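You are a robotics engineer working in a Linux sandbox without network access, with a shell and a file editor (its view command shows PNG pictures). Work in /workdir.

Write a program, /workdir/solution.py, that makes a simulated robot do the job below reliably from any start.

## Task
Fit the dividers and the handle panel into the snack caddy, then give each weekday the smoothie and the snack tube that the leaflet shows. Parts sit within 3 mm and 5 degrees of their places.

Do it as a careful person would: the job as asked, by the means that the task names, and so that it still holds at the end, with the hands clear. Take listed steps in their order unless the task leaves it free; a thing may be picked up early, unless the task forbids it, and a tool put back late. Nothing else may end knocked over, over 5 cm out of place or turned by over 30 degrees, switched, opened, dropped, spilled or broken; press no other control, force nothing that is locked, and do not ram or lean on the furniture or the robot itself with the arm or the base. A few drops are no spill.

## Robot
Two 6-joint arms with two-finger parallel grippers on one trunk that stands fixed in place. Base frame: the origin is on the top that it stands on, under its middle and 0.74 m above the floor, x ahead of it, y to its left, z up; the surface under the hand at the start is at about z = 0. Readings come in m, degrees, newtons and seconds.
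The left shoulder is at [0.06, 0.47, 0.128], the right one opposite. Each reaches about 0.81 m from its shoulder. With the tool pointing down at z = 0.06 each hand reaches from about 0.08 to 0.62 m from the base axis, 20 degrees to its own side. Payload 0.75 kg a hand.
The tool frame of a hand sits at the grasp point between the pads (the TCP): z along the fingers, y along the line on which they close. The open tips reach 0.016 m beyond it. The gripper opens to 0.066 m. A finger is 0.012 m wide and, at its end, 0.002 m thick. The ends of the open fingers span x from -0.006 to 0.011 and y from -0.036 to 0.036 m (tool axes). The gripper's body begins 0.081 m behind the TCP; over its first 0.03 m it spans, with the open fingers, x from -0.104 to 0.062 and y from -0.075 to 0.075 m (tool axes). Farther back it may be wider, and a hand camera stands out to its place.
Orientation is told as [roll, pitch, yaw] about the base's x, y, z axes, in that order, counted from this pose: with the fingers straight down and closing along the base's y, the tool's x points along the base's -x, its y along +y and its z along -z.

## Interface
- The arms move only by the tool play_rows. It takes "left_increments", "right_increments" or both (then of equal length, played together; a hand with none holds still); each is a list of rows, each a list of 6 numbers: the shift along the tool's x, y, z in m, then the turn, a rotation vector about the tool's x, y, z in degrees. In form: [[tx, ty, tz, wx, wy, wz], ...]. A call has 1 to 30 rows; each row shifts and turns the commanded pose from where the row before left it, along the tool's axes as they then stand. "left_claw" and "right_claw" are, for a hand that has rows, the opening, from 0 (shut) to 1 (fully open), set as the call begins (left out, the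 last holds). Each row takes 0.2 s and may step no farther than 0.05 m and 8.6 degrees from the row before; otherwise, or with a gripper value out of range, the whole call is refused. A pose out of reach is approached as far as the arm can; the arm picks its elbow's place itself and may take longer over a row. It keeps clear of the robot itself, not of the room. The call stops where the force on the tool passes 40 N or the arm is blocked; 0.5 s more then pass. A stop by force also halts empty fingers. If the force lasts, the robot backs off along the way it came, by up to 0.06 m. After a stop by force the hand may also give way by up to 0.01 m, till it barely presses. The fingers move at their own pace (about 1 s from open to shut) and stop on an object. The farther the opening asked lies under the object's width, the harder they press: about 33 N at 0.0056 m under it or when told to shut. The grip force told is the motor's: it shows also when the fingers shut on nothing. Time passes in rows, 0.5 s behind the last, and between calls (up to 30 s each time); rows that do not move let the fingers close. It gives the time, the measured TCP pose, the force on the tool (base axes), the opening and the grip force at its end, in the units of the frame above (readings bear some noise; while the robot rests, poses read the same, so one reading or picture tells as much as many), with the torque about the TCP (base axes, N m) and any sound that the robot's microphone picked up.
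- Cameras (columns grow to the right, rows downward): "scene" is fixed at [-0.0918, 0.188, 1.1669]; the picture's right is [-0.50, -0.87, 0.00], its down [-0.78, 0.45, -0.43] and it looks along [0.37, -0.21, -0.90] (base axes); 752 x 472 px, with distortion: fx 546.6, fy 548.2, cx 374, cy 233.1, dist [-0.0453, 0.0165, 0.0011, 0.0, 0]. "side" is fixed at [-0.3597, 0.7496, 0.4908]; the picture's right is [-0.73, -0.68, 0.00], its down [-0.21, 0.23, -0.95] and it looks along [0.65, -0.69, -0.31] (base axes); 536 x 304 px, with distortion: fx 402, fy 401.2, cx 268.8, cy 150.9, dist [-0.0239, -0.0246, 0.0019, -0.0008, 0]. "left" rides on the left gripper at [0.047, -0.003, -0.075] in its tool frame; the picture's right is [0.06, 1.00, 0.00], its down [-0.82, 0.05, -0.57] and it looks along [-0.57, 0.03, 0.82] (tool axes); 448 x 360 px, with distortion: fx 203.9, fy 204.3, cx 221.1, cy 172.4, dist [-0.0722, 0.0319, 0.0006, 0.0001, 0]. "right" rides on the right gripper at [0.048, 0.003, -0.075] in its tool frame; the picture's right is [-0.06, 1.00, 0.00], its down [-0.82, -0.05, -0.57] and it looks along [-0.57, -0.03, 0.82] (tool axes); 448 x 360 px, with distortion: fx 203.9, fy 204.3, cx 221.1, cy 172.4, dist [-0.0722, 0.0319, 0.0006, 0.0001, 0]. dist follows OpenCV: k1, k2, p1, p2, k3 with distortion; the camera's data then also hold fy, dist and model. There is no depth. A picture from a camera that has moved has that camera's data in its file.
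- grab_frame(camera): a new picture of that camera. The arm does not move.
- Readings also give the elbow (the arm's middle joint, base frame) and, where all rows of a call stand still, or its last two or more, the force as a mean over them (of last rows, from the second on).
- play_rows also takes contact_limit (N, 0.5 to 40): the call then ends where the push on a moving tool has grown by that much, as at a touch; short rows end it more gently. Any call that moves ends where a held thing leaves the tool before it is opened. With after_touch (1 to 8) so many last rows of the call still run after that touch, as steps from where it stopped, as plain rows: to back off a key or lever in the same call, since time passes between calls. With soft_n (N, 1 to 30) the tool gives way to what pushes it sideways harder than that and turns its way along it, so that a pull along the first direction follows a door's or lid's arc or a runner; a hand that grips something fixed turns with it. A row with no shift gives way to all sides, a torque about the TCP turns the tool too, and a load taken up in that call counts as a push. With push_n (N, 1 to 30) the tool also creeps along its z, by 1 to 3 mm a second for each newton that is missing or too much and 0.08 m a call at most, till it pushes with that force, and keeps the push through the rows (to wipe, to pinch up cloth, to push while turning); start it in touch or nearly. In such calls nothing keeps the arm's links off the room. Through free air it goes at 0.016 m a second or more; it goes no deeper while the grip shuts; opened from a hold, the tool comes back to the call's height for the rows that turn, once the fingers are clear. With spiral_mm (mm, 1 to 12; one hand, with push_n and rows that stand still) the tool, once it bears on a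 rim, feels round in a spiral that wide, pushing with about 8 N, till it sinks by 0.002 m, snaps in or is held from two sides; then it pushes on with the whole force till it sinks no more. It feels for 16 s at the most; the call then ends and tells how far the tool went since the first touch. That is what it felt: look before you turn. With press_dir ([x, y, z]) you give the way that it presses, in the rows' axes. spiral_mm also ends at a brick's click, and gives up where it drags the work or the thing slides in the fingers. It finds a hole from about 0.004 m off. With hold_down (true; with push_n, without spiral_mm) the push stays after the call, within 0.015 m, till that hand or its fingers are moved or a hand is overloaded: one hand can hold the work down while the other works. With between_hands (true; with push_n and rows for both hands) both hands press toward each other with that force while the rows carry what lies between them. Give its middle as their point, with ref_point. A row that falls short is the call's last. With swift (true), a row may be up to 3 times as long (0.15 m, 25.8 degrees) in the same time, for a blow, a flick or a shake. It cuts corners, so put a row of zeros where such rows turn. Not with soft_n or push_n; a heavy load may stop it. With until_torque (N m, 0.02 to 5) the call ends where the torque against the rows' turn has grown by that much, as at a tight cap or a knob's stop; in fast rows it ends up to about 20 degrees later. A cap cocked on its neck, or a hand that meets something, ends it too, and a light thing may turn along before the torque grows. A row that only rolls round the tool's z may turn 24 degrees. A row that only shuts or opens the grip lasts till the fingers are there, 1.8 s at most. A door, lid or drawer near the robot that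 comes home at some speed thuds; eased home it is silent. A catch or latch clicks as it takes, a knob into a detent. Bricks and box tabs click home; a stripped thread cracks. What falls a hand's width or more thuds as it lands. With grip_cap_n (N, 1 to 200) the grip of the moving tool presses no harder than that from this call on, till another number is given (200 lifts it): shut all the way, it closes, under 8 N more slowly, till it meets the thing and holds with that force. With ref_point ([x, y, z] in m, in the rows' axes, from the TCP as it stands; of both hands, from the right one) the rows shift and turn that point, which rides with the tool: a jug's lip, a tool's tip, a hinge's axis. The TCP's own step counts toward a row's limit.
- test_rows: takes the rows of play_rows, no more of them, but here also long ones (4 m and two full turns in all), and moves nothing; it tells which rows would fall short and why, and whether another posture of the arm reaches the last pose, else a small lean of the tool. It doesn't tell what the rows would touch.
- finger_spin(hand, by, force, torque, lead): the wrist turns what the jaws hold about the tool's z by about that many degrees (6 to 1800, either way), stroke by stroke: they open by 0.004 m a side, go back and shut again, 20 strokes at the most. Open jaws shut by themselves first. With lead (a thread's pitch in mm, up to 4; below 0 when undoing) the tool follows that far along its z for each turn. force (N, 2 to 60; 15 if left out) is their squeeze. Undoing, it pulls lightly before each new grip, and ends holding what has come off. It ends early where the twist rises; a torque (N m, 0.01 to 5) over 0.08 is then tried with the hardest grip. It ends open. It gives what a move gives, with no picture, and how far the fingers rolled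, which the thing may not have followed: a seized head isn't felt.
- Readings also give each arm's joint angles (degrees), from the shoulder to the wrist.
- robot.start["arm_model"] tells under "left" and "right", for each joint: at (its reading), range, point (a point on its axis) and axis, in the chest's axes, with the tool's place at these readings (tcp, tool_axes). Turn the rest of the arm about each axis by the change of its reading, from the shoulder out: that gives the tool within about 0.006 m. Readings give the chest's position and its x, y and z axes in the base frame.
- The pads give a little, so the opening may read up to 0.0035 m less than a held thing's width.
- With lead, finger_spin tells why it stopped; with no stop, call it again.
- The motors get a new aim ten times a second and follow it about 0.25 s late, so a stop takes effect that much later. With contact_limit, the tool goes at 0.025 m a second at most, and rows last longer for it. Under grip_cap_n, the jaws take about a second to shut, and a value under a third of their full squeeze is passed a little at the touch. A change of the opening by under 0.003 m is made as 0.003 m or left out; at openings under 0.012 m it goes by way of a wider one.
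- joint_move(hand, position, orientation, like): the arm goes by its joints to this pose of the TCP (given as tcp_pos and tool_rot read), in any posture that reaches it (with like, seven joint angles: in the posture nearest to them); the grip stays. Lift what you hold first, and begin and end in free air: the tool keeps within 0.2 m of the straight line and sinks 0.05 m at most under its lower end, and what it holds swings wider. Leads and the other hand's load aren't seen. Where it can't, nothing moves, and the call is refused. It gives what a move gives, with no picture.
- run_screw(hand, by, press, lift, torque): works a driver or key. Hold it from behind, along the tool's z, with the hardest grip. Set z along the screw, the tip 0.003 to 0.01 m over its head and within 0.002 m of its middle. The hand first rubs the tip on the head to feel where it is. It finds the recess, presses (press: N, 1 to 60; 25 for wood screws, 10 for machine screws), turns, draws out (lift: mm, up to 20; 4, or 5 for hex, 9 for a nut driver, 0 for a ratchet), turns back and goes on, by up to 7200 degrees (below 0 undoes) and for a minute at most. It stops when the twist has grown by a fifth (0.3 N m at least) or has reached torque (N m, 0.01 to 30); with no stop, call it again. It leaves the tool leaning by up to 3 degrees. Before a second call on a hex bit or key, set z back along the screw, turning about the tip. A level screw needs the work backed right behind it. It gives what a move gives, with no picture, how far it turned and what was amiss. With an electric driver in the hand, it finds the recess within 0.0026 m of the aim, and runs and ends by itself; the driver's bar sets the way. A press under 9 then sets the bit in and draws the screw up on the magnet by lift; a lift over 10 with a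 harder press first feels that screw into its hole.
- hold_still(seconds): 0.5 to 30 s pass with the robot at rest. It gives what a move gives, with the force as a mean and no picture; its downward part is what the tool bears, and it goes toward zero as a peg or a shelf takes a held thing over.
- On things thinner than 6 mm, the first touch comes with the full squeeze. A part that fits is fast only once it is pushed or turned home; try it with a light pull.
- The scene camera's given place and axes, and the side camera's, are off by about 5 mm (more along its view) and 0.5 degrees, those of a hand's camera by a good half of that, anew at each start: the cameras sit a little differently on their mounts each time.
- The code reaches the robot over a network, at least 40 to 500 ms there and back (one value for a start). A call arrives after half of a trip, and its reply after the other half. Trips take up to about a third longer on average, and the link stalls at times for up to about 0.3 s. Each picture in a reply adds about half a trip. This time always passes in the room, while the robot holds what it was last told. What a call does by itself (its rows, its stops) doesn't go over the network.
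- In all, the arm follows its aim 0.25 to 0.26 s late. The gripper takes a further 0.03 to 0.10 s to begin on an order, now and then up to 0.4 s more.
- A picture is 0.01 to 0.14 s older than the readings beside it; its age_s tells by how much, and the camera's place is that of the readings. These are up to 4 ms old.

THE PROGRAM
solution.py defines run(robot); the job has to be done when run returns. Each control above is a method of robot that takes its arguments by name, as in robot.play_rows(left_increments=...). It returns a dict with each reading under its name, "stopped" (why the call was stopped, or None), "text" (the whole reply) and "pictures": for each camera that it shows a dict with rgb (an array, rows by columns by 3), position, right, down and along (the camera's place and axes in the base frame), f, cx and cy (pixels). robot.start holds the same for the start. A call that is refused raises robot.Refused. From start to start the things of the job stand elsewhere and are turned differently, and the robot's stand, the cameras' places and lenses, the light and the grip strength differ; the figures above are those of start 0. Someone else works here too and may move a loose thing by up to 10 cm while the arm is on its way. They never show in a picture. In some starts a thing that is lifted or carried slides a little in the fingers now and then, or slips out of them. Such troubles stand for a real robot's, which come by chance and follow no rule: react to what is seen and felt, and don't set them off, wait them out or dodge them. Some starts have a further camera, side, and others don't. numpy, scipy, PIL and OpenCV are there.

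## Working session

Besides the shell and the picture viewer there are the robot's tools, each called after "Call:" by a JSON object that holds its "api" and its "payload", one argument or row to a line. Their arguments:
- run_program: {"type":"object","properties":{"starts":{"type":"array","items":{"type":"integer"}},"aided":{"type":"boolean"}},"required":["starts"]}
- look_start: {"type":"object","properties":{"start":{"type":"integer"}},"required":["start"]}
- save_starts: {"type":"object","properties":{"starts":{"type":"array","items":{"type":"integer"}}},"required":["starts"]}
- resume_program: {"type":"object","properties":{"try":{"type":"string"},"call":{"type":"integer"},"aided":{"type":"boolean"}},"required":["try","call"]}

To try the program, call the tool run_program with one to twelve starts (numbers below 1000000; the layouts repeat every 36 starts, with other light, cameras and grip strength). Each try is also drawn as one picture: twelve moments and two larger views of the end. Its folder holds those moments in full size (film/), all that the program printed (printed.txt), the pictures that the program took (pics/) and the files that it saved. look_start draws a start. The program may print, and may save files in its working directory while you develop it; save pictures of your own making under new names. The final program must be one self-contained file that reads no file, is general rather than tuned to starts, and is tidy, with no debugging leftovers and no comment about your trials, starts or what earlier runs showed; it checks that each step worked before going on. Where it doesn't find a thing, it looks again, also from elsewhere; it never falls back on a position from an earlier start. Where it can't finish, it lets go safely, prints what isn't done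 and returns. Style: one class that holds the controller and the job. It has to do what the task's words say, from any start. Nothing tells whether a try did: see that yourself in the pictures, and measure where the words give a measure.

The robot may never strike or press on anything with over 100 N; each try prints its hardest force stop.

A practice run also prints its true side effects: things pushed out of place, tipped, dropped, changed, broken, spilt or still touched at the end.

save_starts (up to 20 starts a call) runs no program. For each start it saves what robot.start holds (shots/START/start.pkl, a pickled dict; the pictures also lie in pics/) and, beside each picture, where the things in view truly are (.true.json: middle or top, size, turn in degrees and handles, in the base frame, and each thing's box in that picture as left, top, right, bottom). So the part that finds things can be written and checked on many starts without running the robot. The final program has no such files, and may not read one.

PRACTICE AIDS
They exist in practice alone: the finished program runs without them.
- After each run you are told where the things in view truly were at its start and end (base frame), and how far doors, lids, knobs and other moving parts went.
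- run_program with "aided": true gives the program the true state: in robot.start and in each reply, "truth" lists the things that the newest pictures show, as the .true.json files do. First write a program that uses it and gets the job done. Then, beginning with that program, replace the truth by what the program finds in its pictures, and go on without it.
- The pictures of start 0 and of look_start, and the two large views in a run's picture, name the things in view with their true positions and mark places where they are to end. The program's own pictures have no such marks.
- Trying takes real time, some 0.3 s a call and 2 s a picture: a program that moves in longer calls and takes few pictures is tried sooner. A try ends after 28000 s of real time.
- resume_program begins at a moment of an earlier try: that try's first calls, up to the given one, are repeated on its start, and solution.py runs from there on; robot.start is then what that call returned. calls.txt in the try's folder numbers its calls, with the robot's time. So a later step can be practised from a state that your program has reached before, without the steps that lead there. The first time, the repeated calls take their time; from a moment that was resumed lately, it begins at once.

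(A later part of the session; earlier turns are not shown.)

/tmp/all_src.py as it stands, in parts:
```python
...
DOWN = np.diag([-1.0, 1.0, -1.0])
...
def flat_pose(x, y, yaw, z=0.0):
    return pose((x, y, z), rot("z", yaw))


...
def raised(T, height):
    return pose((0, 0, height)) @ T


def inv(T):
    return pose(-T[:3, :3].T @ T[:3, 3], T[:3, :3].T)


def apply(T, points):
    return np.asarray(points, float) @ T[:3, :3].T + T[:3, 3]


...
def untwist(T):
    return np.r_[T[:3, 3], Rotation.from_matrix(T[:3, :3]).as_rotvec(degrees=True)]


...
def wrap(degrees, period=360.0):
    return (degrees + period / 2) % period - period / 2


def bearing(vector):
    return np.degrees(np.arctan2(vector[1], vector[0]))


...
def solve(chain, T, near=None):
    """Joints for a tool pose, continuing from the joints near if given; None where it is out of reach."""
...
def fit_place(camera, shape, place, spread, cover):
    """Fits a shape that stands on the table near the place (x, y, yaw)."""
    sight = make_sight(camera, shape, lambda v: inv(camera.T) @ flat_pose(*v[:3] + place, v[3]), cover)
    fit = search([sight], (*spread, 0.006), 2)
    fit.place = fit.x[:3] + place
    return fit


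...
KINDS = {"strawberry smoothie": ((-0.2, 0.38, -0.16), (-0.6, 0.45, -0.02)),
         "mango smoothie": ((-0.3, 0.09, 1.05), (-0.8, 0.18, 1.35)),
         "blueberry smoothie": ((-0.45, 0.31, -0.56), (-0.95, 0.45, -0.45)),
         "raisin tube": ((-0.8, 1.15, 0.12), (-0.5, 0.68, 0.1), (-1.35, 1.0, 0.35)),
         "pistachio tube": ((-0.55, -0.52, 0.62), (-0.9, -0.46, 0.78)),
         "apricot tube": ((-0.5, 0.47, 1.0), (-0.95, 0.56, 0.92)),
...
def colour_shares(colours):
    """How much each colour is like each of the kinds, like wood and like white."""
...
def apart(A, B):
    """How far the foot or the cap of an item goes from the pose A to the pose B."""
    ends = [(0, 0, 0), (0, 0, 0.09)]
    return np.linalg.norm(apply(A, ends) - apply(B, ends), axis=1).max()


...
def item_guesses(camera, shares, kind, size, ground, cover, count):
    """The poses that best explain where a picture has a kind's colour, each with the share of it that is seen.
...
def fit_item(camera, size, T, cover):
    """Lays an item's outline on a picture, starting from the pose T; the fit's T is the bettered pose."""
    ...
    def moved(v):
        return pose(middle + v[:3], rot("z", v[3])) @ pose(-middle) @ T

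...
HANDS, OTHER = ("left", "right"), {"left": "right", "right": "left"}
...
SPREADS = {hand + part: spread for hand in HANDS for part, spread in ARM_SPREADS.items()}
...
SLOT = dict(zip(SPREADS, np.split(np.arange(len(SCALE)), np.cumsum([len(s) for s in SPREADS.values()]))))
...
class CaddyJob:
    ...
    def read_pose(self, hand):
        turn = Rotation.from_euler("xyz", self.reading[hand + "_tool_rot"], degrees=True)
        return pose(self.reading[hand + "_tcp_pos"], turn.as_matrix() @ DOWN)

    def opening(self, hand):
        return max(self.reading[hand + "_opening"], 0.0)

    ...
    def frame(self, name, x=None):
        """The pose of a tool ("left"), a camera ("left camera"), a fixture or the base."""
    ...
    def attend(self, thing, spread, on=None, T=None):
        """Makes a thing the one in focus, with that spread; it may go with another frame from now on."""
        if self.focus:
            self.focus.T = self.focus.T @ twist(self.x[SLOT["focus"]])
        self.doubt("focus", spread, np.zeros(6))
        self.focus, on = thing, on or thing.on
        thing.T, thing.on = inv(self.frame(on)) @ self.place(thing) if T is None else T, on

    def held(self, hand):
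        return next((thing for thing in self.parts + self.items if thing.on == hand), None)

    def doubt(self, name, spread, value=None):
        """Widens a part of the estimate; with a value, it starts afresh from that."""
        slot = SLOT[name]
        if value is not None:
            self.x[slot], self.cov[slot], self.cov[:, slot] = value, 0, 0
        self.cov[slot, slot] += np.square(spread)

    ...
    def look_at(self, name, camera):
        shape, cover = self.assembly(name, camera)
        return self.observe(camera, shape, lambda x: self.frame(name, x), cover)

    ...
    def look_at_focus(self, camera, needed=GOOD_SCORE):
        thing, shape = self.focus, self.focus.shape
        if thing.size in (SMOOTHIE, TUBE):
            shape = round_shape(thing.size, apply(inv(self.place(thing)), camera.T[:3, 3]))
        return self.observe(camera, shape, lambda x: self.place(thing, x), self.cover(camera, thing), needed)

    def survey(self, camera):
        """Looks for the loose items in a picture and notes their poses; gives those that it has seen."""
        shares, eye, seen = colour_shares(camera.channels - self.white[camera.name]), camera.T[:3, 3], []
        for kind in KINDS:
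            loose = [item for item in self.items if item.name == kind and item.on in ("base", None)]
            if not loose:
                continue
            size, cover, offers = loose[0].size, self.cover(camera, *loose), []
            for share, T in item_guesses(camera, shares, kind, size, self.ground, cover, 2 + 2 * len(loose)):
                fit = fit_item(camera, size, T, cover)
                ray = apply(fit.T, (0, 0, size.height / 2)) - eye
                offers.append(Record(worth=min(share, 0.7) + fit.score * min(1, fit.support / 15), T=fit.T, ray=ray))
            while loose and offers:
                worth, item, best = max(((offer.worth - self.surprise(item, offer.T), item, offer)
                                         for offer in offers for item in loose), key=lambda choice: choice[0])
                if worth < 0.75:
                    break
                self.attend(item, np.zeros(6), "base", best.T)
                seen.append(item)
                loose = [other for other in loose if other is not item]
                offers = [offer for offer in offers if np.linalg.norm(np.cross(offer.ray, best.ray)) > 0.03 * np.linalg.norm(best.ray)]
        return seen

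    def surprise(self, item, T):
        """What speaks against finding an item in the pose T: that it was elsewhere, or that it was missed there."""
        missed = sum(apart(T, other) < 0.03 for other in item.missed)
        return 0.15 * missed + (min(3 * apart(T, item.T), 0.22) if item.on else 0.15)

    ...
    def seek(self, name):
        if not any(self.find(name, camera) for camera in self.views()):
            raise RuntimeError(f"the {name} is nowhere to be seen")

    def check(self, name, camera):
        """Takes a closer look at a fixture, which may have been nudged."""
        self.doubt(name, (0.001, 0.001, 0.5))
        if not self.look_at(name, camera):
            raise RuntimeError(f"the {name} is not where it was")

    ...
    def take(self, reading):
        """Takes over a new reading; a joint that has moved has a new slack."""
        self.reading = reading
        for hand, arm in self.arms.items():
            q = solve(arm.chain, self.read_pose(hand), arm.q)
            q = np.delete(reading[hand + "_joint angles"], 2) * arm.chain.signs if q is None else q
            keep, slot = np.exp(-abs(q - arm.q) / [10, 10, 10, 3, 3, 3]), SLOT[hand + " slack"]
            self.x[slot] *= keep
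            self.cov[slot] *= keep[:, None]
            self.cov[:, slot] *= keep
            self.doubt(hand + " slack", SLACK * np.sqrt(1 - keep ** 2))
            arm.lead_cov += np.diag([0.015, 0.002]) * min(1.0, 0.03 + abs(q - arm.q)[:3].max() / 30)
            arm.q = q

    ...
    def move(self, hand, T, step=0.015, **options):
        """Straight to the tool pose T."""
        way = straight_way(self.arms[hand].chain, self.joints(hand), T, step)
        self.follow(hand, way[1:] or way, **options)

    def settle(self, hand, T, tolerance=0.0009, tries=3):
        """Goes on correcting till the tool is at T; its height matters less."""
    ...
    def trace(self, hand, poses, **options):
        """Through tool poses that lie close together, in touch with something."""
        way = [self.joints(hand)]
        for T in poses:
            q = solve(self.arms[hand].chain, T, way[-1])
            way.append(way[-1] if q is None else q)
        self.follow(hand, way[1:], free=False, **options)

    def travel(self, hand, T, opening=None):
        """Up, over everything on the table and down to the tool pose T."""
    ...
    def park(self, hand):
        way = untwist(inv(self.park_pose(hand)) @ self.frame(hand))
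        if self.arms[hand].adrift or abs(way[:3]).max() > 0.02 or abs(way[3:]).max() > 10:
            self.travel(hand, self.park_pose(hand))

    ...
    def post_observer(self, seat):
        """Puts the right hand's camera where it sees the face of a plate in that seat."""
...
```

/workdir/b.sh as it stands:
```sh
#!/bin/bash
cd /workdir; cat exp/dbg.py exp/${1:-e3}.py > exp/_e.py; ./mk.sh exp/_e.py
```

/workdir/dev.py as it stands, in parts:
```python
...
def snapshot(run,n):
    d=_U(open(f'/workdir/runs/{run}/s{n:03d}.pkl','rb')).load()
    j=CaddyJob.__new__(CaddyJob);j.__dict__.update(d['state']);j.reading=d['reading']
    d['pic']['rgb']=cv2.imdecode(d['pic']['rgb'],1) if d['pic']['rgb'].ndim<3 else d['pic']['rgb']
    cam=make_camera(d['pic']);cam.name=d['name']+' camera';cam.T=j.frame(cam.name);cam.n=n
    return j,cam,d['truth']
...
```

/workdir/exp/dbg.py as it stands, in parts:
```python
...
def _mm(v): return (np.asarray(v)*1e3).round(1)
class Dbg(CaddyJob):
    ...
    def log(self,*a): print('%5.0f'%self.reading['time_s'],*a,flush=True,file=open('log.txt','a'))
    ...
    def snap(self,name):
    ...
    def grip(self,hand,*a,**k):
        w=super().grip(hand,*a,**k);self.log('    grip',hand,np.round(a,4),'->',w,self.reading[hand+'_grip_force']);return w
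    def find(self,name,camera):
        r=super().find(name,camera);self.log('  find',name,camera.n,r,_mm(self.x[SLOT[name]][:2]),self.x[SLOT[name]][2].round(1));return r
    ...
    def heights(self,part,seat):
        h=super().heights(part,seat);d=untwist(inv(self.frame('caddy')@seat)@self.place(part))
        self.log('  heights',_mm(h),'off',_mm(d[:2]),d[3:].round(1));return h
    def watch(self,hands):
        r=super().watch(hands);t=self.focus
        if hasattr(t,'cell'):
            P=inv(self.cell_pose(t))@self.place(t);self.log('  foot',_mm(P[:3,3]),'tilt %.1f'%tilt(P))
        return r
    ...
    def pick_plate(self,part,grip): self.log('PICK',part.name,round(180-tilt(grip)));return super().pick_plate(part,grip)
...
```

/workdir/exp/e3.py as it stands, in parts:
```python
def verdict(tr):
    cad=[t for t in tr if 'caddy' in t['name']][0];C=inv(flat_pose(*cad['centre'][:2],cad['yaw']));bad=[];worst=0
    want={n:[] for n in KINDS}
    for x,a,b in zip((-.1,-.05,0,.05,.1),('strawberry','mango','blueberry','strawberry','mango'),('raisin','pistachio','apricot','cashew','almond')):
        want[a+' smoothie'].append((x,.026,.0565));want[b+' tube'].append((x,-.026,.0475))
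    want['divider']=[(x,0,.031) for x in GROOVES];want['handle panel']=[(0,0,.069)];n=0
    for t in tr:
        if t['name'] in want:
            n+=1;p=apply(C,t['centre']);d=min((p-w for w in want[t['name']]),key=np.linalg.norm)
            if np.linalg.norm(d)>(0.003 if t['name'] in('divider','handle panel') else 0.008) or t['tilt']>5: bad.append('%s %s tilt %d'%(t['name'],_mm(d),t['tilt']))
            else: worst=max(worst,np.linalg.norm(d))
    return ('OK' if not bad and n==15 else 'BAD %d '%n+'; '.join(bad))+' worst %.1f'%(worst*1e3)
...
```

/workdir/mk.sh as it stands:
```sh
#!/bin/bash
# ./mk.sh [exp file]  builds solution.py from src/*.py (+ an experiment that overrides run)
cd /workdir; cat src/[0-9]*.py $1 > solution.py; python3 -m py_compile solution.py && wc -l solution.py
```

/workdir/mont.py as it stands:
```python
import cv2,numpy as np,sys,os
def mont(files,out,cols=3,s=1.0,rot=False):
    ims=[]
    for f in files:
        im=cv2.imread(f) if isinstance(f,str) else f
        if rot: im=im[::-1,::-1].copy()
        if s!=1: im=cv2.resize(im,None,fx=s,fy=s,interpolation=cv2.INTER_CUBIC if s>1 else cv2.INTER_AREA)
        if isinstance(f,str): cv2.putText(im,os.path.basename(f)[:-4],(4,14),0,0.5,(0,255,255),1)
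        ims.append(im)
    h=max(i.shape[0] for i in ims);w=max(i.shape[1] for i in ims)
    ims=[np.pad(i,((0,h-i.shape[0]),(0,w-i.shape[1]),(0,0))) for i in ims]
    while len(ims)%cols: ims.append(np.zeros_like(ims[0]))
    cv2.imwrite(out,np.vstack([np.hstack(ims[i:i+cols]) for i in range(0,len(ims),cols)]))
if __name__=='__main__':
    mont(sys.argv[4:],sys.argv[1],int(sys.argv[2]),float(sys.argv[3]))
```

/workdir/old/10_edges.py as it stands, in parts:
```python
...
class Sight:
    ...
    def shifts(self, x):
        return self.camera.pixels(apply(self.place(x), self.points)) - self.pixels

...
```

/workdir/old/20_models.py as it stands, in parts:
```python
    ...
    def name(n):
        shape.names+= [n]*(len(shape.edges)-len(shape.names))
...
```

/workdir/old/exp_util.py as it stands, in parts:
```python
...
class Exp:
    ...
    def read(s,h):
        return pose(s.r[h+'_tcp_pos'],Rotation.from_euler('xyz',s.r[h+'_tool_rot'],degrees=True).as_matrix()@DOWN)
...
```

```bash
cd /workdir && cat > ed.py <<'E'
#!/usr/bin/env python3
# stdin: "@@ key" ; "<<<<" old "====" new ">>>>" ; old with a line "...." = from first part up to (not including) the second part
import sys,re,glob
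txt=sys.stdin.read();open('/tmp/last_patch','w').write(txt);files={}
for m in re.finditer(r'^@@ (\S+)$|^<<<<\n(.*?)^====\n(.*?)^>>>>$',txt,re.S|re.M):
    if m[1]: p=m[1] if '/' in m[1] else glob.glob('/workdir/src/%s*.py'%m[1])[0];files.setdefault(p,open(p).read());continue
    s,a,b=files[p],m[2],m[3]
    if a=='': files[p]=s+b;continue
    if '\n....\n' in a:
        a,z=a.split('\n....\n');z=z.rstrip('\n')
        if s.count(a)!=1: sys.exit('FAIL %s x%d: %s'%(p,s.count(a),a[:80]))
        i=s.index(a);k=s.index(z,i+1) if z else len(s);files[p]=s[:i]+b+s[k:];continue
    if s.count(a)!=1: a,b=a.rstrip('\n'),b.rstrip('\n')
    if s.count(a)!=1: sys.exit('FAIL %s x%d: %s'%(p,s.count(a),a[:80]))
    files[p]=s.replace(a,b)
for p,s in files.items(): open(p,'w').write(s)
print('patched',len(files))
E
chmod +x ed.py
./ed.py <<'E'
@@ 50
<<<<
GOOD_SCORE, EMPTY, GENTLE = 0.45, 0.0012, 14
====
GOOD_SCORE, SURE_SCORE, EMPTY, GENTLE = 0.45, 0.58, 0.0012, 14
>>>>
<<<<
        fit.surprise = news @ np.linalg.solve(prior + noise, news)
====
        if news @ np.linalg.solve(prior + noise, news) > 25:
            return None
>>>>
<<<<
a good fit corrects the estimate.
====
a good and credible fit corrects the estimate.
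>>>>
<<<<
        fit = max((fit_place(camera, shape, place
....
        self.found.add(name)
====
        former, fits = self.x[SLOT[name]], [fit_place(camera, shape, place, spread, cover) for place in places]
        if name in self.found:
            fits.append(fit_place(camera, shape, former, spread, cover))
            fits[-1].merit *= 1.15
        fit = max(fits, key=lambda fit: fit.merit, default=None)
        if not fit or fit.score < GOOD_SCORE or fit.support < 25:
            return False
        place = np.r_[fit.place[:2], 0 if name == "table" else former[2] + wrap(fit.place[2] - former[2], turns)]
        self.doubt(name, SPREADS[name], place)
        if name == "caddy" and (name not in self.found or shifted(former, place) > 0.02):
            self.home = self.home + place - former
>>>>
<<<<
self.focus, self.home = [], set(), {}, None, None
====
self.focus, self.home = [], set(), {}, None, np.zeros(3)
>>>>
<<<<
            q = solve(arm.chain, self.read_pose(hand), arm.q)
....
            keep, slot
====
            told = np.delete(reading[hand + "_joint angles"], 2) * arm.chain.signs
            q = solve(arm.chain, self.read_pose(hand), told)
            q = told if q is None or abs(q - told).max() > 3 else q
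>>>>
<<<<
            self.follow(hand, up[1:] + swing + down[1:], opening)
====
            self.follow(hand, up[1:] + swing + ([] if arm.adrift else down[1:]), opening, free=not arm.adrift)
>>>>
<<<<
        for _ in range(2):
            up = way_aloft
====
        for _ in range(3):
            up = way_aloft
>>>>
<<<<
        askew = untwist(
====
        thing.taken = Record(width=self.opening(hand), force=force, tool=self.frame(hand), on=thing.on, T=thing.T)
        askew = untwist(
>>>>
<<<<
    def survey(
....
    def lookouts(
====
    def survey(self, camera):
        """Looks for the loose items in a picture and notes their poses; gives those that it has seen."""
        shares, eye, offers, taken = colour_shares(camera.channels - self.white[camera.name]), camera.T[:3, 3], [], []
        for kind in KINDS:
            loose = [item for item in self.items if item.name == kind and item.on in ("base", None)]
            if not loose:
                continue
            size, cover = loose[0].size, self.cover(camera, *loose)
            for share, T in item_guesses(camera, shares, kind, size, self.ground, cover, 2 + 2 * len(loose)):
                fit = fit_item(camera, size, T, cover)
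                worth, ray = min(share, 0.7) + fit.score * min(1, fit.support / 15), apply(fit.T, (0, 0, size.height / 2)) - eye
                offers += [Record(item=item, worth=worth - self.surprise(item, fit.T), T=fit.T, ray=ray) for item in loose]
        for offer in sorted(offers, key=lambda offer: -offer.worth):
            if offer.worth > 0.75 and not any(clash(offer, other) for other in taken):
                self.attend(offer.item, np.zeros(6), "base", offer.T)
                taken.append(offer)
        return [offer.item for offer in taken]

    def surprise(self, item, T):
        """What speaks against finding an item in the pose T: that it was elsewhere, or that it was missed there."""
        missed, way = sum(apart(T, other) < 0.03 for other in item.missed), apart(T, item.T)
        return 0.15 * missed + (min(3 * way, 0.22) + 0.4 * (way > 0.16) if item.on else 0.15)

>>>>
<<<<
    def check(
....
    # ------------------------------------------------------------ moving
====
    def check(self, name, *cameras):
        """Takes a closer look at a fixture, which may have been nudged or moved."""
        self.doubt(name, (0.001, 0.001, 0.5))
        fits, before = [self.look_at(name, camera) for camera in cameras], self.x[SLOT[name]]
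        if not any(fit and fit.score > SURE_SCORE for fit in fits):
            if not any(self.find(name, camera) for camera in cameras) or shifted(before, self.x[SLOT[name]]) > 0.012:
                raise RuntimeError(f"the {name} is not where it was")

>>>>
<<<<
    def anchor(
....
    def follow(
====
    def anchor(self, hand):
        """A move by the joints to where the tool is, after which the commanded pose is known exactly."""
        arm, T = self.arms[hand], self.read_pose(hand)
        turn, q = Rotation.from_matrix(T[:3, :3] @ DOWN).as_euler("xyz", degrees=True), solve(arm.chain, T)
        like = np.insert((arm.q if q is None else q) * arm.chain.signs, 2, 0.0)
        with suppress(self.robot.Refused):
            self.take(self.robot.joint_move(hand=hand, position=T[:3, 3].tolist(), orientation=turn.tolist(), like=like.tolist()))
            arm.command, arm.adrift = T, False

>>>>
@@ 00
<<<<
from functools import
====
from contextlib import suppress
from functools import
>>>>
<<<<
def jacobian(
====
def shifted(a, b):
    """About how far a fixture's ends go from the place a to the place b, each given as x, y and yaw."""
    return np.linalg.norm((b - a) * (1, 1, 0.0015), axis=-1)


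def jacobian(
>>>>
@@ 30
<<<<
====


def clash(a, b):
    """Whether two sightings, each of an item along a ray from the eye, cannot both be true."""
    in_line = np.linalg.norm(np.cross(a.ray, b.ray)) < 0.03 * np.linalg.norm(b.ray)
    return a.item is b.item or np.linalg.norm(a.ray - b.ray) < 0.03 or (in_line and a.item.name == b.item.name)
>>>>
@@ 60
<<<<
        places = self.home + shifts[np.argsort(np.linalg.norm(shifts * (1, 1, 0.0015), axis=1))]
        for _ in range(3):
====
        for _ in range(3):
            places = self.home + shifts[np.argsort(shifted(0, shifts))]
>>>>
<<<<
        self.trace(hand, [flat_pose(*place) @ grip
....
    # ------------------------------------------------------------ dividers
====
        try:
            self.trace(hand, [flat_pose(*place) @ grip for place in np.linspace(start, goal, count)[1:]])
        finally:
            T = self.frame(hand) @ inv(grip)
            self.doubt("caddy", (0.005, 0.005, 4), (*T[:2, 3], goal[2] + wrap(bearing(T[:, 0]) - goal[2])))
        self.grip(hand, 0.028)
        self.move(hand, raised(self.frame(hand), 0.05))
        self.check("caddy", self.snap(hand))
        self.park(hand)

>>>>
<<<<
            self.post_observer(self.frame("caddy") @ seat)
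            if part.on != "left":
                self.pick_plate(part, grip)
====
            if part.on != "left":
                self.pick_plate(part, grip)
            self.post_observer(self.frame("caddy") @ seat)
>>>>
<<<<
        self.doubt("caddy", (0.001, 0.001, 0.5))
....
        return any([self.look_at_focus
====
        cameras = [self.snap(hand) for hand in hands]
        self.check("caddy", *cameras)
>>>>
<<<<
        self.attend(part, np.zeros(6)) if self.focus is not part else None
====
        if self.focus is not part:
            self.attend(part, np.zeros(6))
>>>>
<<<<
        for sway in (0.0005, 0.0012, 0.0018, 0.0024, 0.003):
====
        for sway in (0.001, 0.0018, 0.0024, 0.003, 0.0024):
>>>>
<<<<
            if self.watch(["right"]) and self.heights(part, seat).max() < 0.0025:
====
            self.watch(("right", "left"))
            if self.heights(part, seat).max() < 0.0025:
>>>>
<<<<
        self.grip("left", 0.02)
        self.move("left", raised(self.frame("left"), 0.05))
====
        self.grip("left", 0.03)
        self.move("left", raised(self.frame("left"), 0.05))
        self.confirm(part, ("right", "left"), (0.0005, 0.0005, 0.002, 0.2, 1.5, 0.2))

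    def confirm(self, thing, hands, spread):
        """Whether a thing that has been let go is seen to sit where it belongs in the caddy."""
        cameras, T = [self.snap(hand) for hand in hands], thing.T
        self.check("caddy", *cameras)
        self.attend(thing, spread)
        seen = any([self.look_at_focus(camera) for camera in cameras])
        self.off = untwist(inv(self.frame("caddy") @ T) @ self.place(thing))
        self.attend(thing, np.zeros(6), T=T)
        return seen
>>>>
@@ 70
<<<<
        self.move(hand, raised(self.frame(hand), 0.05), 0.01)
====
        self.move(hand, raised(self.frame(hand), 0.05), 0.01)
        if goal.cell:
            self.confirm(item, [hand], (0.002, 0.002, 0.003, 2, 2, 0.01))
>>>>
<<<<
        self.travel(hand, raised(self.place(item) @ hold.grip.spin @ hold.grip.T, 0.04), hold.opening) if
....
        if not self.look_at_focus(self.snap(hand)):
====
        if hold is better:
            self.travel(hand, raised(self.place(item) @ hold.grip.spin @ hold.grip.T, 0.04), hold.opening)
        else:
            self.move(hand, raised(self.place(item) @ hold.grip.spin @ hold.grip.T, 0.03))
>>>>
@@ 80
<<<<
        self.home = self.x[SLOT["caddy"]].copy()
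====
>>>>
<<<<
    def recover(
....
def run(robot)
====
    def free_hands(self):
        """Feels whether each hand still has its load; an empty one opens."""
        for hand in HANDS:
            thing = self.held(hand)
            if thing and self.grip(hand, 0, thing.taken.force) < 0.4 * thing.taken.width:
                thing.on = None
            if not self.held(hand):
                self.grip(hand, max(self.opening(hand) + 0.008, 0.02))

    def recover(self):
        """Takes the hands out of the way and looks again."""
        self.free_hands()
        self.seek("caddy")
        if any(part.on == "rack" for part in self.parts):
            self.seek("rack")

    def persist(self, step, tries):
        for attempt in range(tries):
            try:
                if attempt:
                    self.recover()
                return step()
            except (RuntimeError, self.robot.Refused):
                if attempt == tries - 1:
                    raise

    def put_back(self, hand):
        """Sets a held thing down where it was taken from."""
        taken = self.held(hand).taken
        self.travel(hand, raised(taken.tool, 0.03))
        self.settle(hand, raised(taken.tool, 0.02))
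        self.move(hand, taken.tool, 0.004, free=False)
        self.attend(self.held(hand), np.zeros(6), taken.on, taken.T)
        self.grip(hand, taken.width + 0.012)

    def run(self):
        try:
            for step, tries in ((self.get_ready, 2), (self.read_leaflet, 2), (self.find_front, 3), (self.assemble, 6),
                                (self.return_caddy, 3), (self.fill, 12)):
                self.persist(step, tries)
        except (RuntimeError, self.robot.Refused) as trouble:
            left_out = [thing.name for thing in self.parts + self.items if thing.on != "caddy"]
            print(f"Not done, as {trouble}. Not in the caddy:", ", ".join(left_out + ["all snacks"] * (not self.items)))
        for hand in HANDS:
            with suppress(RuntimeError, self.robot.Refused):
                if self.held(hand):
                    self.put_back(hand)
            with suppress(RuntimeError, self.robot.Refused):
                self.park(hand)


>>>>
@@ exp/dbg.py
<<<<
    def strip_contrast(
====
    def confirm(self,*a):
        r=super().confirm(*a);self.log('  confirm',r,_mm(self.off[:3]),self.off[3:].round(1));return r
    def strip_contrast(
>>>>
@@ exp/e3.py
<<<<
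bad.append('%s %s tilt %d'%(t['name'],_mm(d),t['tilt']))
====
bad.append('%s %d/%d'%(t['name'][:3],np.linalg.norm(d)*1e3,t['tilt']))
>>>>
E
./b.sh; cat > t35.py <<'E'
exec(open("dev.py").read())
j,cam,tr=snapshot('015_start1',60);print([(i.name[:3],(i.T[:2,3]*1e3).round()) for i in j.survey(cam)])
E
python3 t35.py
```

```text
patched 8
1912 solution.py
[('str', array([ 467., -387.])), ('blu', array([ 406., -245.])), ('man', array([ 434., -171.]))]
```

```bash
cd /workdir && ./ed.py <<'E'
@@ 50
<<<<
        former, fits = self.x[SLOT[name]], [fit_place(camera, shape, place, spread, cover) for place in places]
====
        former = self.x[SLOT[name]]
        fits = [fit_place(camera, shape, (x, y, former[2] + wrap(yaw - former[2], turns)), spread, cover) for x, y, yaw in places]
>>>>
<<<<
        place = np.r_[fit.place[:2], 0 if name == "table" else former[2] + wrap(fit.place[2] - former[2], turns)]
====
        place = fit.place * (1, 1, name != "table")
>>>>
E
./b.sh
```

```text
patched 1
1913 solution.py
```

Call:
{"api": "run_program", "payload": {
  "starts": [0,1,7,13,22,34],
  "aided": true
}}

```text
start 0: the program ran to its end; ended at 821 s after 470 calls; force stops 0; side effects: none; picture: runs/016_start0/film.png
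truly, at the start (base frame, m): snack caddy middle [0.218, -0.07, 0.028], turned 13.0 degrees; divider middle [0.293, 0.342, 0.034], turned 0.0 degrees; divider middle [0.293, 0.282, 0.034], turned 0.0 degrees; divider middle [0.293, 0.222, 0.034], turned 0.0 degrees; divider middle [0.293, 0.162, 0.034], turned 0.0 degrees; handle panel middle [0.408, 0.252, 0.072], turned -90.0 degrees; strawberry smoothie middle [0.408, -0.315, 0.059], turned -105.0 degrees; mango smoothie middle [0.417, -0.169, 0.05], turned 98.0 degrees; blueberry smoothie middle [0.331, -0.337, 0.059], turned -11.0 degrees; strawberry smoothie middle [0.478, -0.554, 0.02], turned 3.0 degrees; mango smoothie middle [0.408, -0.381, 0.059], turned -69.0 degrees; raisin tube middle [0.171, -0.257, 0.018], turned -91.0 degrees; pistachio tube middle [0.272, -0.426, 0.05], turned -71.0 degrees; apricot tube middle [0.071, -0.334, 0.041], turned 2.0 degrees; cashew tube middle [0.342, -0.241, 0.05], turned 7.0 degrees; almond tube middle [0.432, -0.23, 0.05], turned -101.0 degrees
truly, at the end (base frame, m): snack caddy middle [0.211, -0.036, 0.028], turned 3.0 degrees; divider middle [0.137, -0.04, 0.031], turned -87.0 degrees; divider middle [0.186, -0.038, 0.031], turned -87.0 degrees; divider middle [0.237, -0.035, 0.031], turned -87.0 degrees; divider middle [0.286, -0.033, 0.031], turned -87.0 degrees; handle panel middle [0.212, -0.036, 0.069], turned -177.0 degrees; strawberry smoothie middle [0.261, -0.005, 0.056], turned -42.0 degrees; mango smoothie middle [0.312, -0.006, 0.056], turned 101.0 degrees; blueberry smoothie middle [0.211, -0.01, 0.056], turned 55.0 degrees; strawberry smoothie middle [0.111, -0.014, 0.056], turned 88.0 degrees; mango smoothie middle [0.159, -0.013, 0.056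], turned 9.0 degrees; raisin tube middle [0.114, -0.064, 0.047], turned 162.0 degrees; pistachio tube middle [0.163, -0.065, 0.047], turned -22.0 degrees; apricot tube middle [0.215, -0.065, 0.047], turned -172.0 degrees; cashew tube middle [0.263, -0.058, 0.047], turned 84.0 degrees; almond tube middle [0.311, -0.057, 0.047], turned -173.0 degrees
375 trouble: the right arm has stopped: stopped in row 5 (right hand): the held thing left the tool; the commanded pose is now the measured one
661 trouble: the right arm has stopped: stopped in row 4 (right hand): the held thing left the tool; the commanded pose is now the measured one
OK worst 4.1

start 1: the program ran to its end; ended at 780 s after 458 calls; force stops 0; side effects: none; picture: runs/016_start1/film.png
truly, at the start (base frame, m): snack caddy middle [0.267, 0.021, 0.028], turned 170.0 degrees; divider middle [0.293, 0.342, 0.034], turned 0.0 degrees; divider middle [0.293, 0.282, 0.034], turned 0.0 degrees; divider middle [0.293, 0.222, 0.034], turned 0.0 degrees; divider middle [0.293, 0.162, 0.034], turned 0.0 degrees; handle panel middle [0.408, 0.252, 0.072], turned -90.0 degrees; strawberry smoothie middle [0.52, -0.391, 0.02], turned 93.0 degrees; mango smoothie middle [0.435, -0.177, 0.05], turned 99.0 degrees; blueberry smoothie middle [0.408, -0.249, 0.059], turned -87.0 degrees; strawberry smoothie middle [0.29, -0.476, 0.059], turned -28.0 degrees; mango smoothie middle [0.394, -0.401, 0.059], turned -4.0 degrees; raisin tube middle [0.162, -0.259, 0.041], turned -157.0 degrees; pistachio tube middle [0.333, -0.381, 0.05], turned -84.0 degrees; apricot tube middle [0.253, -0.35, 0.05], turned 81.0 degrees; cashew tube middle [0.333, -0.315, 0.05], turned -100.0 degrees; almond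 tube middle [0.29, -0.249, 0.05], turned -112.0 degrees
truly, at the end (base frame, m): snack caddy middle [0.268, 0.022, 0.028], turned 170.0 degrees; divider middle [0.194, 0.035, 0.031], turned -99.0 degrees; divider middle [0.243, 0.026, 0.031], turned -99.0 degrees; divider middle [0.293, 0.018, 0.031], turned -100.0 degrees; divider middle [0.343, 0.009, 0.031], turned -99.0 degrees; handle panel middle [0.268, 0.022, 0.069], turned -9.0 degrees; strawberry smoothie middle [0.216, 0.006, 0.056], turned 113.0 degrees; mango smoothie middle [0.165, 0.014, 0.056], turned 135.0 degrees; blueberry smoothie middle [0.266, 0.0, 0.056], turned -37.0 degrees; strawberry smoothie middle [0.363, -0.018, 0.056], turned 53.0 degrees; mango smoothie middle [0.315, -0.009, 0.056], turned 77.0 degrees; raisin tube middle [0.369, 0.035, 0.047], turned 15.0 degrees; pistachio tube middle [0.322, 0.04, 0.047], turned -78.0 degrees; apricot tube middle [0.272, 0.045, 0.047], turned 102.0 degrees; cashew tube middle [0.222, 0.059, 0.047], turned -19.0 degrees; almond tube middle [0.174, 0.06, 0.047], turned 148.0 degrees
591 trouble: the right arm has stopped: stopped in row 9 (right hand): the held thing left the tool; the commanded pose is now the measured one
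631 trouble: the right arm has stopped: stopped in row 14 (right hand): the held thing left the tool; the commanded pose is now the measured one
OK worst 5.2

start 7: the program ran to its end; ended at 770 s after 446 calls; force stops 0; side effects: none; picture: runs/016_start7/film.png
truly, at the start (base frame, m): snack caddy middle [0.296, -0.058, 0.028], turned -18.0 degrees; divider middle [0.231, 0.334, 0.034], turned 21.0 degrees; divider middle [0.252, 0.278, 0.034], turned 21.0 degrees; divider middle [0.274, 0.222, 0.034], turned 21.0 degrees; divider middle [0.296, 0.167, 0.034], turned 21.0 degrees; handle panel middle [0.37, 0.292, 0.072], turned -69.0 degrees; strawberry smoothie middle [0.408, -0.315, 0.059], turned -105.0 degrees; mango smoothie middle [0.333, -0.249, 0.059], turned -96.0 degrees; blueberry smoothie middle [0.466, -0.153, 0.019], turned 175.0 degrees; strawberry smoothie middle [0.385, -0.451, 0.059], turned -3.0 degrees; mango smoothie middle [0.408, -0.381, 0.059], turned -69.0 degrees; raisin tube middle [0.116, -0.327, 0.041], turned 108.0 degrees; pistachio tube middle [0.296, -0.419, 0.05], turned 9.0 degrees; apricot tube middle [0.17, -0.31, 0.041], turned -9.0 degrees; cashew tube middle [0.333, -0.315, 0.05], turned -100.0 degrees; almond tube middle [0.248, -0.23, 0.05], turned 58.0 degrees
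truly, at the end (base frame, m): snack caddy middle [0.298, -0.053, 0.028], turned -18.0 degrees; divider middle [0.227, -0.031, 0.031], turned -108.0 degrees; divider middle [0.274, -0.046, 0.031], turned -108.0 degrees; divider middle [0.321, -0.061, 0.031], turned -108.0 degrees; divider middle [0.369, -0.076, 0.031], turned -108.0 degrees; handle panel middle [0.297, -0.053, 0.069], turned 162.0 degrees; strawberry smoothie middle [0.212, 0.003, 0.056], turned -62.0 degrees; mango smoothie middle [0.259, -0.014, 0.056], turned -53.0 degrees; blueberry smoothie middle [0.307, -0.028, 0.056], turned -8.0 degrees; strawberry smoothie middle [0.355, -0.044, 0.056], turned 54.0 degrees; mango smoothie middle [0.401, -0.057, 0.056], turned -9.0 degrees; raisin tube middle [0.199, -0.044, 0.047], turned -135.0 degrees; pistachio tube middle [0.243, -0.061, 0.047], turned 36.0 degrees; apricot tube middle [0.289, -0.078, 0.047], turned -132.0 degrees; cashew tube middle [0.338, -0.091, 0.047], turned -28.0 degrees; almond tube middle [0.384, -0.107, 0.047], turned -49.0 degrees
OK worst 5.0

start 13: the program ran to its end; ended at 664 s after 416 calls; force stops 0; side effects: none; picture: runs/016_start13/film.png
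truly, at the start (base frame, m): snack caddy middle [0.239, -0.056, 0.028], turned 63.0 degrees; divider middle [0.293, 0.342, 0.034], turned 0.0 degrees; divider middle [0.293, 0.282, 0.034], turned 0.0 degrees; divider middle [0.293, 0.222, 0.034], turned 0.0 degrees; divider middle [0.293, 0.162, 0.034], turned 0.0 degrees; handle panel middle [0.408, 0.252, 0.072], turned -90.0 degrees; strawberry smoothie middle [0.442, -0.176, 0.05], turned 1.0 degrees; mango smoothie middle [0.333, -0.249, 0.059], turned -96.0 degrees; blueberry smoothie middle [0.423, -0.281, 0.059], turned 130.0 degrees; strawberry smoothie middle [0.424, -0.467, 0.059], turned 82.0 degrees; mango smoothie middle [0.435, -0.399, 0.059], turned -152.0 degrees; raisin tube middle [0.085, -0.272, 0.041], turned 167.0 degrees; pistachio tube middle [0.349, -0.382, 0.05], turned 173.0 degrees; apricot tube middle [0.235, -0.404, 0.05], turned -93.0 degrees; cashew tube middle [0.347, -0.319, 0.05], turned 76.0 degrees; almond tube middle [0.172, -0.238, 0.018], turned -87.0 degrees
truly, at the end (base frame, m): snack caddy middle [0.238, -0.055, 0.028], turned 63.0 degrees; divider middle [0.203, -0.122, 0.031], turned -27.0 degrees; divider middle [0.226, -0.078, 0.031], turned -27.0 degrees; divider middle [0.249, -0.034, 0.031], turned -27.0 degrees; divider middle [0.272, 0.011, 0.031], turned -27.0 degrees; handle panel middle [0.238, -0.055, 0.069], turned 63.0 degrees; strawberry smoothie middle [0.237, 0.002, 0.056], turned 120.0 degrees; mango smoothie middle [0.263, 0.047, 0.056], turned -80.0 degrees; blueberry smoothie middle [0.213, -0.039, 0.056], turned -107.0 degrees; strawberry smoothie middle [0.169, -0.131, 0.056], turned 159.0 degrees; mango smoothie middle [0.19, -0.088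, 0.056], turned -15.0 degrees; raisin tube middle [0.216, -0.153, 0.047], turned 5.0 degrees; pistachio tube middle [0.238, -0.108, 0.047], turned -110.0 degrees; apricot tube middle [0.262, -0.066, 0.047], turned -136.0 degrees; cashew tube middle [0.285, -0.024, 0.047], turned 49.0 degrees; almond tube middle [0.305, 0.024, 0.047], turned -20.0 degrees
OK worst 4.6

start 22: the program ran to its end; ended at 1293 s after 595 calls; force stops 0; side effects: none; picture: runs/016_start22/film.png
truly, at the start (base frame, m): snack caddy middle [0.234, -0.045, 0.028], turned -124.0 degrees; divider middle [0.293, 0.342, 0.034], turned 0.0 degrees; divider middle [0.293, 0.282, 0.034], turned 0.0 degrees; divider middle [0.293, 0.222, 0.034], turned 0.0 degrees; divider middle [0.293, 0.162, 0.034], turned 0.0 degrees; handle panel middle [0.408, 0.252, 0.072], turned -90.0 degrees; strawberry smoothie middle [0.433, -0.181, 0.05], turned -46.0 degrees; mango smoothie middle [0.304, -0.255, 0.059], turned 136.0 degrees; blueberry smoothie middle [0.37, -0.247, 0.059], turned -14.0 degrees; strawberry smoothie middle [0.438, -0.554, 0.019], turned 2.0 degrees; mango smoothie middle [0.513, -0.295, 0.02], turned -87.0 degrees; raisin tube middle [0.153, -0.31, 0.018], turned 92.0 degrees; pistachio tube middle [0.325, -0.409, 0.05], turned -175.0 degrees; apricot tube middle [0.157, -0.356, 0.018], turned -104.0 degrees; cashew tube middle [0.343, -0.327, 0.05], turned -179.0 degrees; almond tube middle [0.238, -0.248, 0.05], turned -92.0 degrees
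truly, at the end (base frame, m): snack caddy middle [0.231, -0.052, 0.028], turned -124.0 degrees; divider middle [0.189, -0.115, 0.031], turned -33.0 degrees; divider middle [0.216, -0.074, 0.031], turned -34.0 degrees; divider middle [0.245, -0.032, 0.031], turned -34.0 degrees; divider middle [0.273, 0.01, 0.031], turned -34.0 degrees; handle panel middle [0.231, -0.052, 0.069], turned 56.0 degrees; strawberry smoothie middle [0.31, 0.019, 0.056], turned -35.0 degrees; mango smoothie middle [0.199, -0.148, 0.056], turned 162.0 degrees; blueberry smoothie middle [0.254, -0.068, 0.056], turned -78.0 degrees; strawberry smoothie middle [0.225, -0.108, 0.056], turned -142.0 degrees; mango smoothie middle [0.282, -0.027, 0.056], turned 149.0 degrees; raisin tube middle [0.153, -0.31, 0.018], turned 92.0 degrees; pistachio tube middle [0.234, 0.003, 0.047], turned -59.0 degrees; apricot tube middle [0.157, -0.356, 0.018], turned -104.0 degrees; cashew tube middle [0.18, -0.08, 0.047], turned -48.0 degrees; almond tube middle [0.149, -0.124, 0.047], turned 55.0 degrees
840 trouble: the right arm has stopped: stopped in row 4 (right hand): the arm was blocked (arm near the robot's body); the commanded pose is now the measured one
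888 trouble: the fingers have missed the apricot tube
939 trouble: the fingers have missed the apricot tube
978 trouble: the right arm has stopped: stopped in row 3 (right hand): the arm was blocked (upper arm on something outside); the commanded pose is now the measured
1020 trouble: the right arm has stopped: stopped in row 3 (right hand): the arm was blocked (upper arm on something outside); the commanded pose is now the measured
1067 trouble: the fingers have missed the apricot tube
1121 trouble: the fingers have missed the apricot tube
1162 trouble: the right arm does not get to its goal
1203 trouble: the right arm does not get to its goal
1242 trouble: the right arm does not get to its goal
1282 trouble: the right arm does not get to its goal
Not done, as the right arm does not get to its goal. Not in the caddy: apricot tube, raisin tube
BAD 15 rai 373/90; apr 324/90 worst 5.8

start 34: the program ran to its end; ended at 925 s after 527 calls; force stops 0; side effects: none; picture: runs/016_start34/film.png
truly, at the start (base frame, m): snack caddy middle [0.333, -0.042, 0.028], turned -99.0 degrees; divider middle [0.293, 0.342, 0.034], turned 0.0 degrees; divider middle [0.293, 0.282, 0.034], turned 0.0 degrees; divider middle [0.293, 0.222, 0.034], turned 0.0 degrees; divider middle [0.293, 0.162, 0.034], turned 0.0 degrees; handle panel middle [0.408, 0.252, 0.072], turned -90.0 degrees; strawberry smoothie middle [0.442, -0.365, 0.059], turned 177.0 degrees; mango smoothie middle [0.312, -0.239, 0.059], turned -52.0 degrees; blueberry smoothie middle [0.404, -0.223, 0.059], turned 16.0 degrees; strawberry smoothie middle [0.411, -0.547, 0.02], turned -1.0 degrees; mango smoothie middle [0.366, -0.373, 0.059], turned -9.0 degrees; raisin tube middle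 [0.154, -0.272, 0.041], turned -78.0 degrees; pistachio tube middle [0.297, -0.408, 0.05], turned 154.0 degrees; apricot tube middle [0.09, -0.319, 0.041], turned -149.0 degrees; cashew tube middle [0.316, -0.305, 0.05], turned 178.0 degrees; almond tube middle [0.236, -0.226, 0.05], turned -103.0 degrees
truly, at the end (base frame, m): snack caddy middle [0.303, -0.046, 0.028], turned -116.0 degrees; divider middle [0.27, -0.114, 0.031], turned -26.0 degrees; divider middle [0.292, -0.069, 0.031], turned -26.0 degrees; divider middle [0.314, -0.024, 0.031], turned -26.0 degrees; divider middle [0.336, 0.021, 0.031], turned -26.0 degrees; handle panel middle [0.303, -0.047, 0.069], turned 64.0 degrees; strawberry smoothie middle [0.371, 0.035, 0.056], turned -130.0 degrees; mango smoothie middle [0.284, -0.146, 0.056], turned -49.0 degrees; blueberry smoothie middle [0.328, -0.06, 0.056], turned -39.0 degrees; strawberry smoothie middle [0.304, -0.103, 0.056], turned -149.0 degrees; mango smoothie middle [0.352, -0.012, 0.056], turned -64.0 degrees; raisin tube middle [0.325, 0.056, 0.047], turned 16.0 degrees; pistachio tube middle [0.301, 0.012, 0.047], turned -112.0 degrees; apricot tube middle [0.276, -0.035, 0.047], turned -70.0 degrees; cashew tube middle [0.262, -0.08, 0.047], turned 153.0 degrees; almond tube middle [0.239, -0.123, 0.047], turned -54.0 degrees
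539 trouble: the right arm has stopped: stopped in row 5 (right hand): the held thing left the tool; the commanded pose is now the measured one
780 trouble: the right arm has stopped: stopped in row 12 (right hand): the held thing left the tool; the commanded pose is now the measured one
OK worst 4.3
```

```bash
cd /workdir && for s in 0 1 34; do grep -B7 -A0 "left the tool" runs/016_start$s/log.txt | grep -E "grip|go right|MOVE" | sed -E 's/ +/ /g' | cut -c1-110 | awk '/grip/{g=$0} /ADRIFT/{print g; print}' ; grep -A14 "left the tool" runs/016_start$s/log.txt | grep survey | sed -E 's/ +/ /g'| cut -c1-150; done; cat runs/016_start*/log.txt | grep confirm | awk '{print $3}' | sort | uniq -c;  cat runs/016_start*/log.txt | grep "confirm False" | head -3; grep -h END runs/016*/log.txt
```

```text
 373 grip right [ 0 14] -> 0.0274 12.1
 375 go right 4 [ 414. -316. 141.] miss [-0.4 0.1 0.6] [-0.1 -0.3 -0.3] F [-2.1, 0.1, -1.5] ADRIFT o9.1
 657 grip right [ 0 14] -> 0.0383 12.3
 661 go right 39 [ 276. -327. 99.] miss [48.4 -5.5 36.5] [-13.9 -86.9 -18.4] F [-1.9, -1.0, -1.2] ADRIFT o14.9
 384 survey 92 scene str:new[ 413. -319.] str_:3 man:0 apr:0 pis:0 cas:3 rai_:2 alm:1 unknown []
 391 survey 93 right str:3 str_:6 cas:3 unknown []
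 670 survey 135 scene str_:new[ 324. -261.] rai_:5 unknown []
 680 survey 136 right str_:5 unknown []
 580 grip right [ 0 14] -> 0.0378 12.8
 591 go right 45 [ 331. -317. 103.] miss [ -4.2 -3.3 118.1] [-1.1 3.2 1.4] F [-0.7, -0.3, -1.0] ADRIFT o8.7
 620 grip right [ 0 14] -> 0.0381 12.4
 631 go right 50 [ 336. -380. 100.] miss [-4.9 -2.6 94.1] [-0.8 -6.6 -1.1] F [-1.5, -0.1, -0.1] ADRIFT o18.9
 600 survey 131 scene str_:new[ 365. -299.] apr:1 unknown []
 613 survey 132 right str_:3 apr:24 unknown []
 638 survey 135 scene str_:new[ 356. -373.] apr:24 unknown []
 648 survey 136 right str_:5 unknown []
 536 grip right [ 0 14] -> 0.0361 12.1
 539 go right 4 [ 95. -315. 113.] miss [0.9 1.4 1.5] [0.1 0.1 0.3] F [-0.3, -1.2, 0.1] ADRIFT o13.2
 775 grip right [ 0 14] -> 0.0383 11.8
 780 go right 47 [150. 54. 56.] miss [ 270.3 -597.1 215.3] [ 0.3 0.2 -0.1] F [-1.0, 0.4, -0.5] ADRIFT o14.3
 550 survey 129 scene str_:3 apr:new[ 97. -318.] pis:2 cas:2 rai:2 alm:4 unknown []
 558 survey 130 right apr:1 pis:2 rai:3 unknown []
 789 survey 163 scene str_:new[ 419. -501.] unknown []
 800 survey 164 right str_:2 unknown []
     88 True
  821 END cpu 59 OK worst 4.1
  779 END cpu 64 OK worst 5.2
  664 END cpu 44 OK worst 4.6
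 1292 END cpu 127 BAD 15 rai 373/90; apr 324/90 worst 5.8
  925 END cpu 68 OK worst 4.3
  770 END cpu 50 OK worst 5.0
```

```bash
cd /workdir && awk '$1>=815 && $1<=1020' runs/016_start22/log.txt | grep -v -E "obs .* e(210|1[0-9][0-9]) |find|STEP|grip left" | sed -E 's/ +/ /g; s/\[ /[/g; s/ \]/]/g' | cut -c1-140 | head -60
```

```text
 817 go right 6 [229. -113. 145.] miss [-0.4 0.1 -1.3] [0.2 -0.1 0.1] F [0.4, 1.2, 1.7] o27.3
 817 obs 135 right e324 0.70/459 [-0.3 -1.6 -0.3] [-0.3 -0.2 0.3]
 817 foot [0.9 0.6 33.9] tilt 0.3
 820 go right 4 [230. -112. 118.] miss [-0.9 -0.4 -0.2] [-0.2 -0.1 0.1] F [1.0, 1.2, 1.2] o27.3
 821 go right 2 [230. -112. 110.] miss [-1.1 -0.1 -0.1] [-0.1 -0. -0.] F [-0.7, 0.1, 0.6] o27.3
 822 grip right [0.03 14.] -> 0.0322 0.1
 825 go right 5 [229. -112. 159.] miss [0.7 -0.5 0.6] [-0.4 -0.1 -0.3] F [1.0, 0.4, -3.3] o32.2
 825 obs 136 right e324 0.66/414 [0.5 0.2 -0.5] [0. 0.2 -0.1]
 825 confirm True [-0.5 -0.8 4.1] [-0.4 -0.2 -0.]
 825 MOVE apricot tube right -42 gaps [-6.3 22.] (array([330., -320.]), 0)
 836 go right 25 [140. -355. 85.] miss [0.5 0.7 6.1] [-0.3 -0.2 -0.6] F [-4.1, 1.0, 14.0] o45.3
 836 survey 137 right apr_:6 rai_:9 unknown []
 836 obs 137 right e54 0.75/41 [0. 0. -0.1] [0. 0. 0.]
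 838 go right 3 [139. -351. 55.] miss [0.3 -4.6 34.3] [-1.5 0.1 -2.] F [-4.2, 1.9, 13.1] ADRIFT o45.3
 838 obs 138 right e54 0.74/40 [0.1 -0.1 0.1] [-0.1 -0. -0.]
 840 go right 3 [139. -351. 49.] miss [2.3 -10.4 47.6] [-1.3 -0.2 -2.1] F [0.0, 0.4, -2.8] ADRIFT o45.3
 840 TROUBLE RuntimeError("the right arm has stopped: stopped in row 4 (right hand): the arm was blocked (arm near the robot's body); the co
 843 grip right [0.05] -> 0.0533 0.2
 845 go right 5 [117. -307. 193.] miss [-2.2 0.6 -4.6] [0.1 0.6 0.] F [1.8, -3.4, -2.5] ADRIFT o53.3
 854 go right 29 [300. -470. 300.] miss [1.2 1.4 -4.] [0.2 -0.4 0.9] F [-0.2, 2.1, -2.9] o53.3
 854 obs 139 scene e324 0.71/323 [-0.1 0.3 -0.1] [0. 0. 0.]
 854 survey 140 scene apr_:5 rai_:4 unknown []
 854 MOVE apricot tube right 52 gaps [-6.2 22.] (array([330., -320.]), 0)
 869 go right 29 [138. -354. 82.] miss [-3.8 3.7 2.7] [-0.4 -0.3 0.5] F [-1.7, 4.6, 4.4] o45.0
 869 survey 141 right apr_:5 rai_:3 unknown []
 869 obs 141 right e54 0.74/68 [-4. 0.2 -7.2] [0.1 0.2 0.]
 872 go right 2 [142. -351. 58.] miss [-9.2 1.7 26.5] [0.6 -0.7 -0.6] F [-1.5, 4.6, 4.2] ADRIFT o45.0
 872 obs 142 right e54 0.74/69 [0. -0.1 -0.] [-0.1 -0.1 -0.]
 874 go right 3 [143. -351. 52.] miss [-9.6 3.7 31.3] [1.1 -0.7 -1.3] F [-1.6, 1.1, 4.8] ADRIFT o45.0
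 876 go right 3 [143. -351. 52.] miss [-9.2 3. 31.4] [1.4 -0.9 -1.3] F [-2.5, 1.7, 5.5] ADRIFT o45.0
 877 go right 3 [143. -351. 52.] miss [-8.8 3.4 31.] [1.1 -0.6 -1.3] F [-1.6, 0.3, 5.1] ADRIFT o45.0
 879 go right 7 [143. -351. 28.] miss [-13.3 3.9 55.9] [1.5 -1. -1.8] F [-2.4, 0.5, 8.3] ADRIFT o45.3
 881 go right 4 [143. -351. 28.] miss [-13.9 3.5 56.] [1.6 -1.1 -2.] F [-2.2, 1.3, 8.0] ADRIFT o45.3
 883 go right 4 [143. -351. 28.] miss [-13.3 3.8 55.7] [1.5 -0.8 -2.] F [-1.8, 0.3, 8.3] ADRIFT o45.3
 885 go right 4 [143. -351. 28.] miss [-13. 3.4 56.1] [1.6 -1. -1.9] F [-1.3, 0.2, 7.9] ADRIFT o45.3
 888 grip right [0 14] -> 0.0 5.3
 888 TROUBLE RuntimeError('the fingers have missed the apricot tube')
 890 grip right [0.02] -> 0.0201 0.1
 892 go right 6 [109. -284. 191.] miss [16.1 -63.6 -81.6] [0.2 0. -0.1] F [-0.5, 1.5, 2.7] ADRIFT o20.1
 894 grip right [0.03] -> 0.0279 0.0
 896 go right 5 [102. -286. 190.] miss [1.2 1. -3.3] [-0. 0.1 -1.] F [1.7, -3.0, -1.4] ADRIFT o27.9
 904 go right 24 [300. -470. 300.] miss [-0.5 -2.7 0.4] [0.2 -1.1 0.7] F [-0.5, 0.4, -3.7] o27.9
 904 obs 143 scene e324 0.72/327 [-0.1 0.4 -0.1] [0. 0. -0.]
 904 survey 144 scene apr_:8 rai_:3 unknown []
 904 MOVE apricot tube right 52 gaps [-6.6 22.] (array([330., -320.]), 0)
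 920 go right 29 [138. -353. 82.] miss [-1.5 2.5 2.] [-0.9 0.6 -0.4] F [-2.3, 3.8, 4.4] o45.0
 920 survey 145 right apr_:4 rai_:3 unknown []
 920 obs 145 right e54 0.73/63 [-1.9 0.1 -10.] [-0.1 0.4 0.1]
 922 go right 2 [145. -352. 55.] miss [-8.9 1.5 27.5] [-0.3 0.2 -0.9] F [-2.0, 5.1, 7.0] ADRIFT o45.0
 922 obs 146 right e54 0.72/64 [0.3 0.1 -0.3] [0. -0. 0.]
 924 go right 3 [145. -352. 49.] miss [-9.8 1.2 34.9] [0.1 0.3 -1.5] F [-2.6, -0.1, 5.6] ADRIFT o45.0
 926 go right 3 [145. -352. 49.] miss [-10.4 0.3 36.] [-0.2 0.2 -1.5] F [-1.8, 0.6, 5.0] ADRIFT o45.0
 928 go right 3 [145. -352. 49.] miss [-8.9 1.1 35.6] [-0.2 0.2 -1.4] F [-1.5, 0.5, 2.7] ADRIFT o45.0
 930 go right 8 [145. -352. 25.] miss [-13.3 1.4 59.4] [-0.2 0.6 -2.1] F [-2.4, 0.4, 6.4] ADRIFT o45.0
 932 go right 5 [145. -352. 25.] miss [-12.9 1.3 60.4] [-0.2 0.4 -1.9] F [-1.8, 0.5, 4.5] ADRIFT o45.0
 934 go right 5 [145. -352. 25.] miss [-13.3 1.6 60.1] [-0.2 0.5 -2.2] F [-2.0, 0.8, 6.2] ADRIFT o45.0
 937 go right 5 [145. -352. 25.] miss [-13.9 1.7 59.6] [-0.3 0.6 -2.2] F [-1.8, 0.5, 6.9] ADRIFT o45.0
 939 grip right [0 14] -> 0.0 7.1
 939 TROUBLE RuntimeError('the fingers have missed the apricot tube')
 942 grip right [0.02] -> 0.0201 0.0
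```

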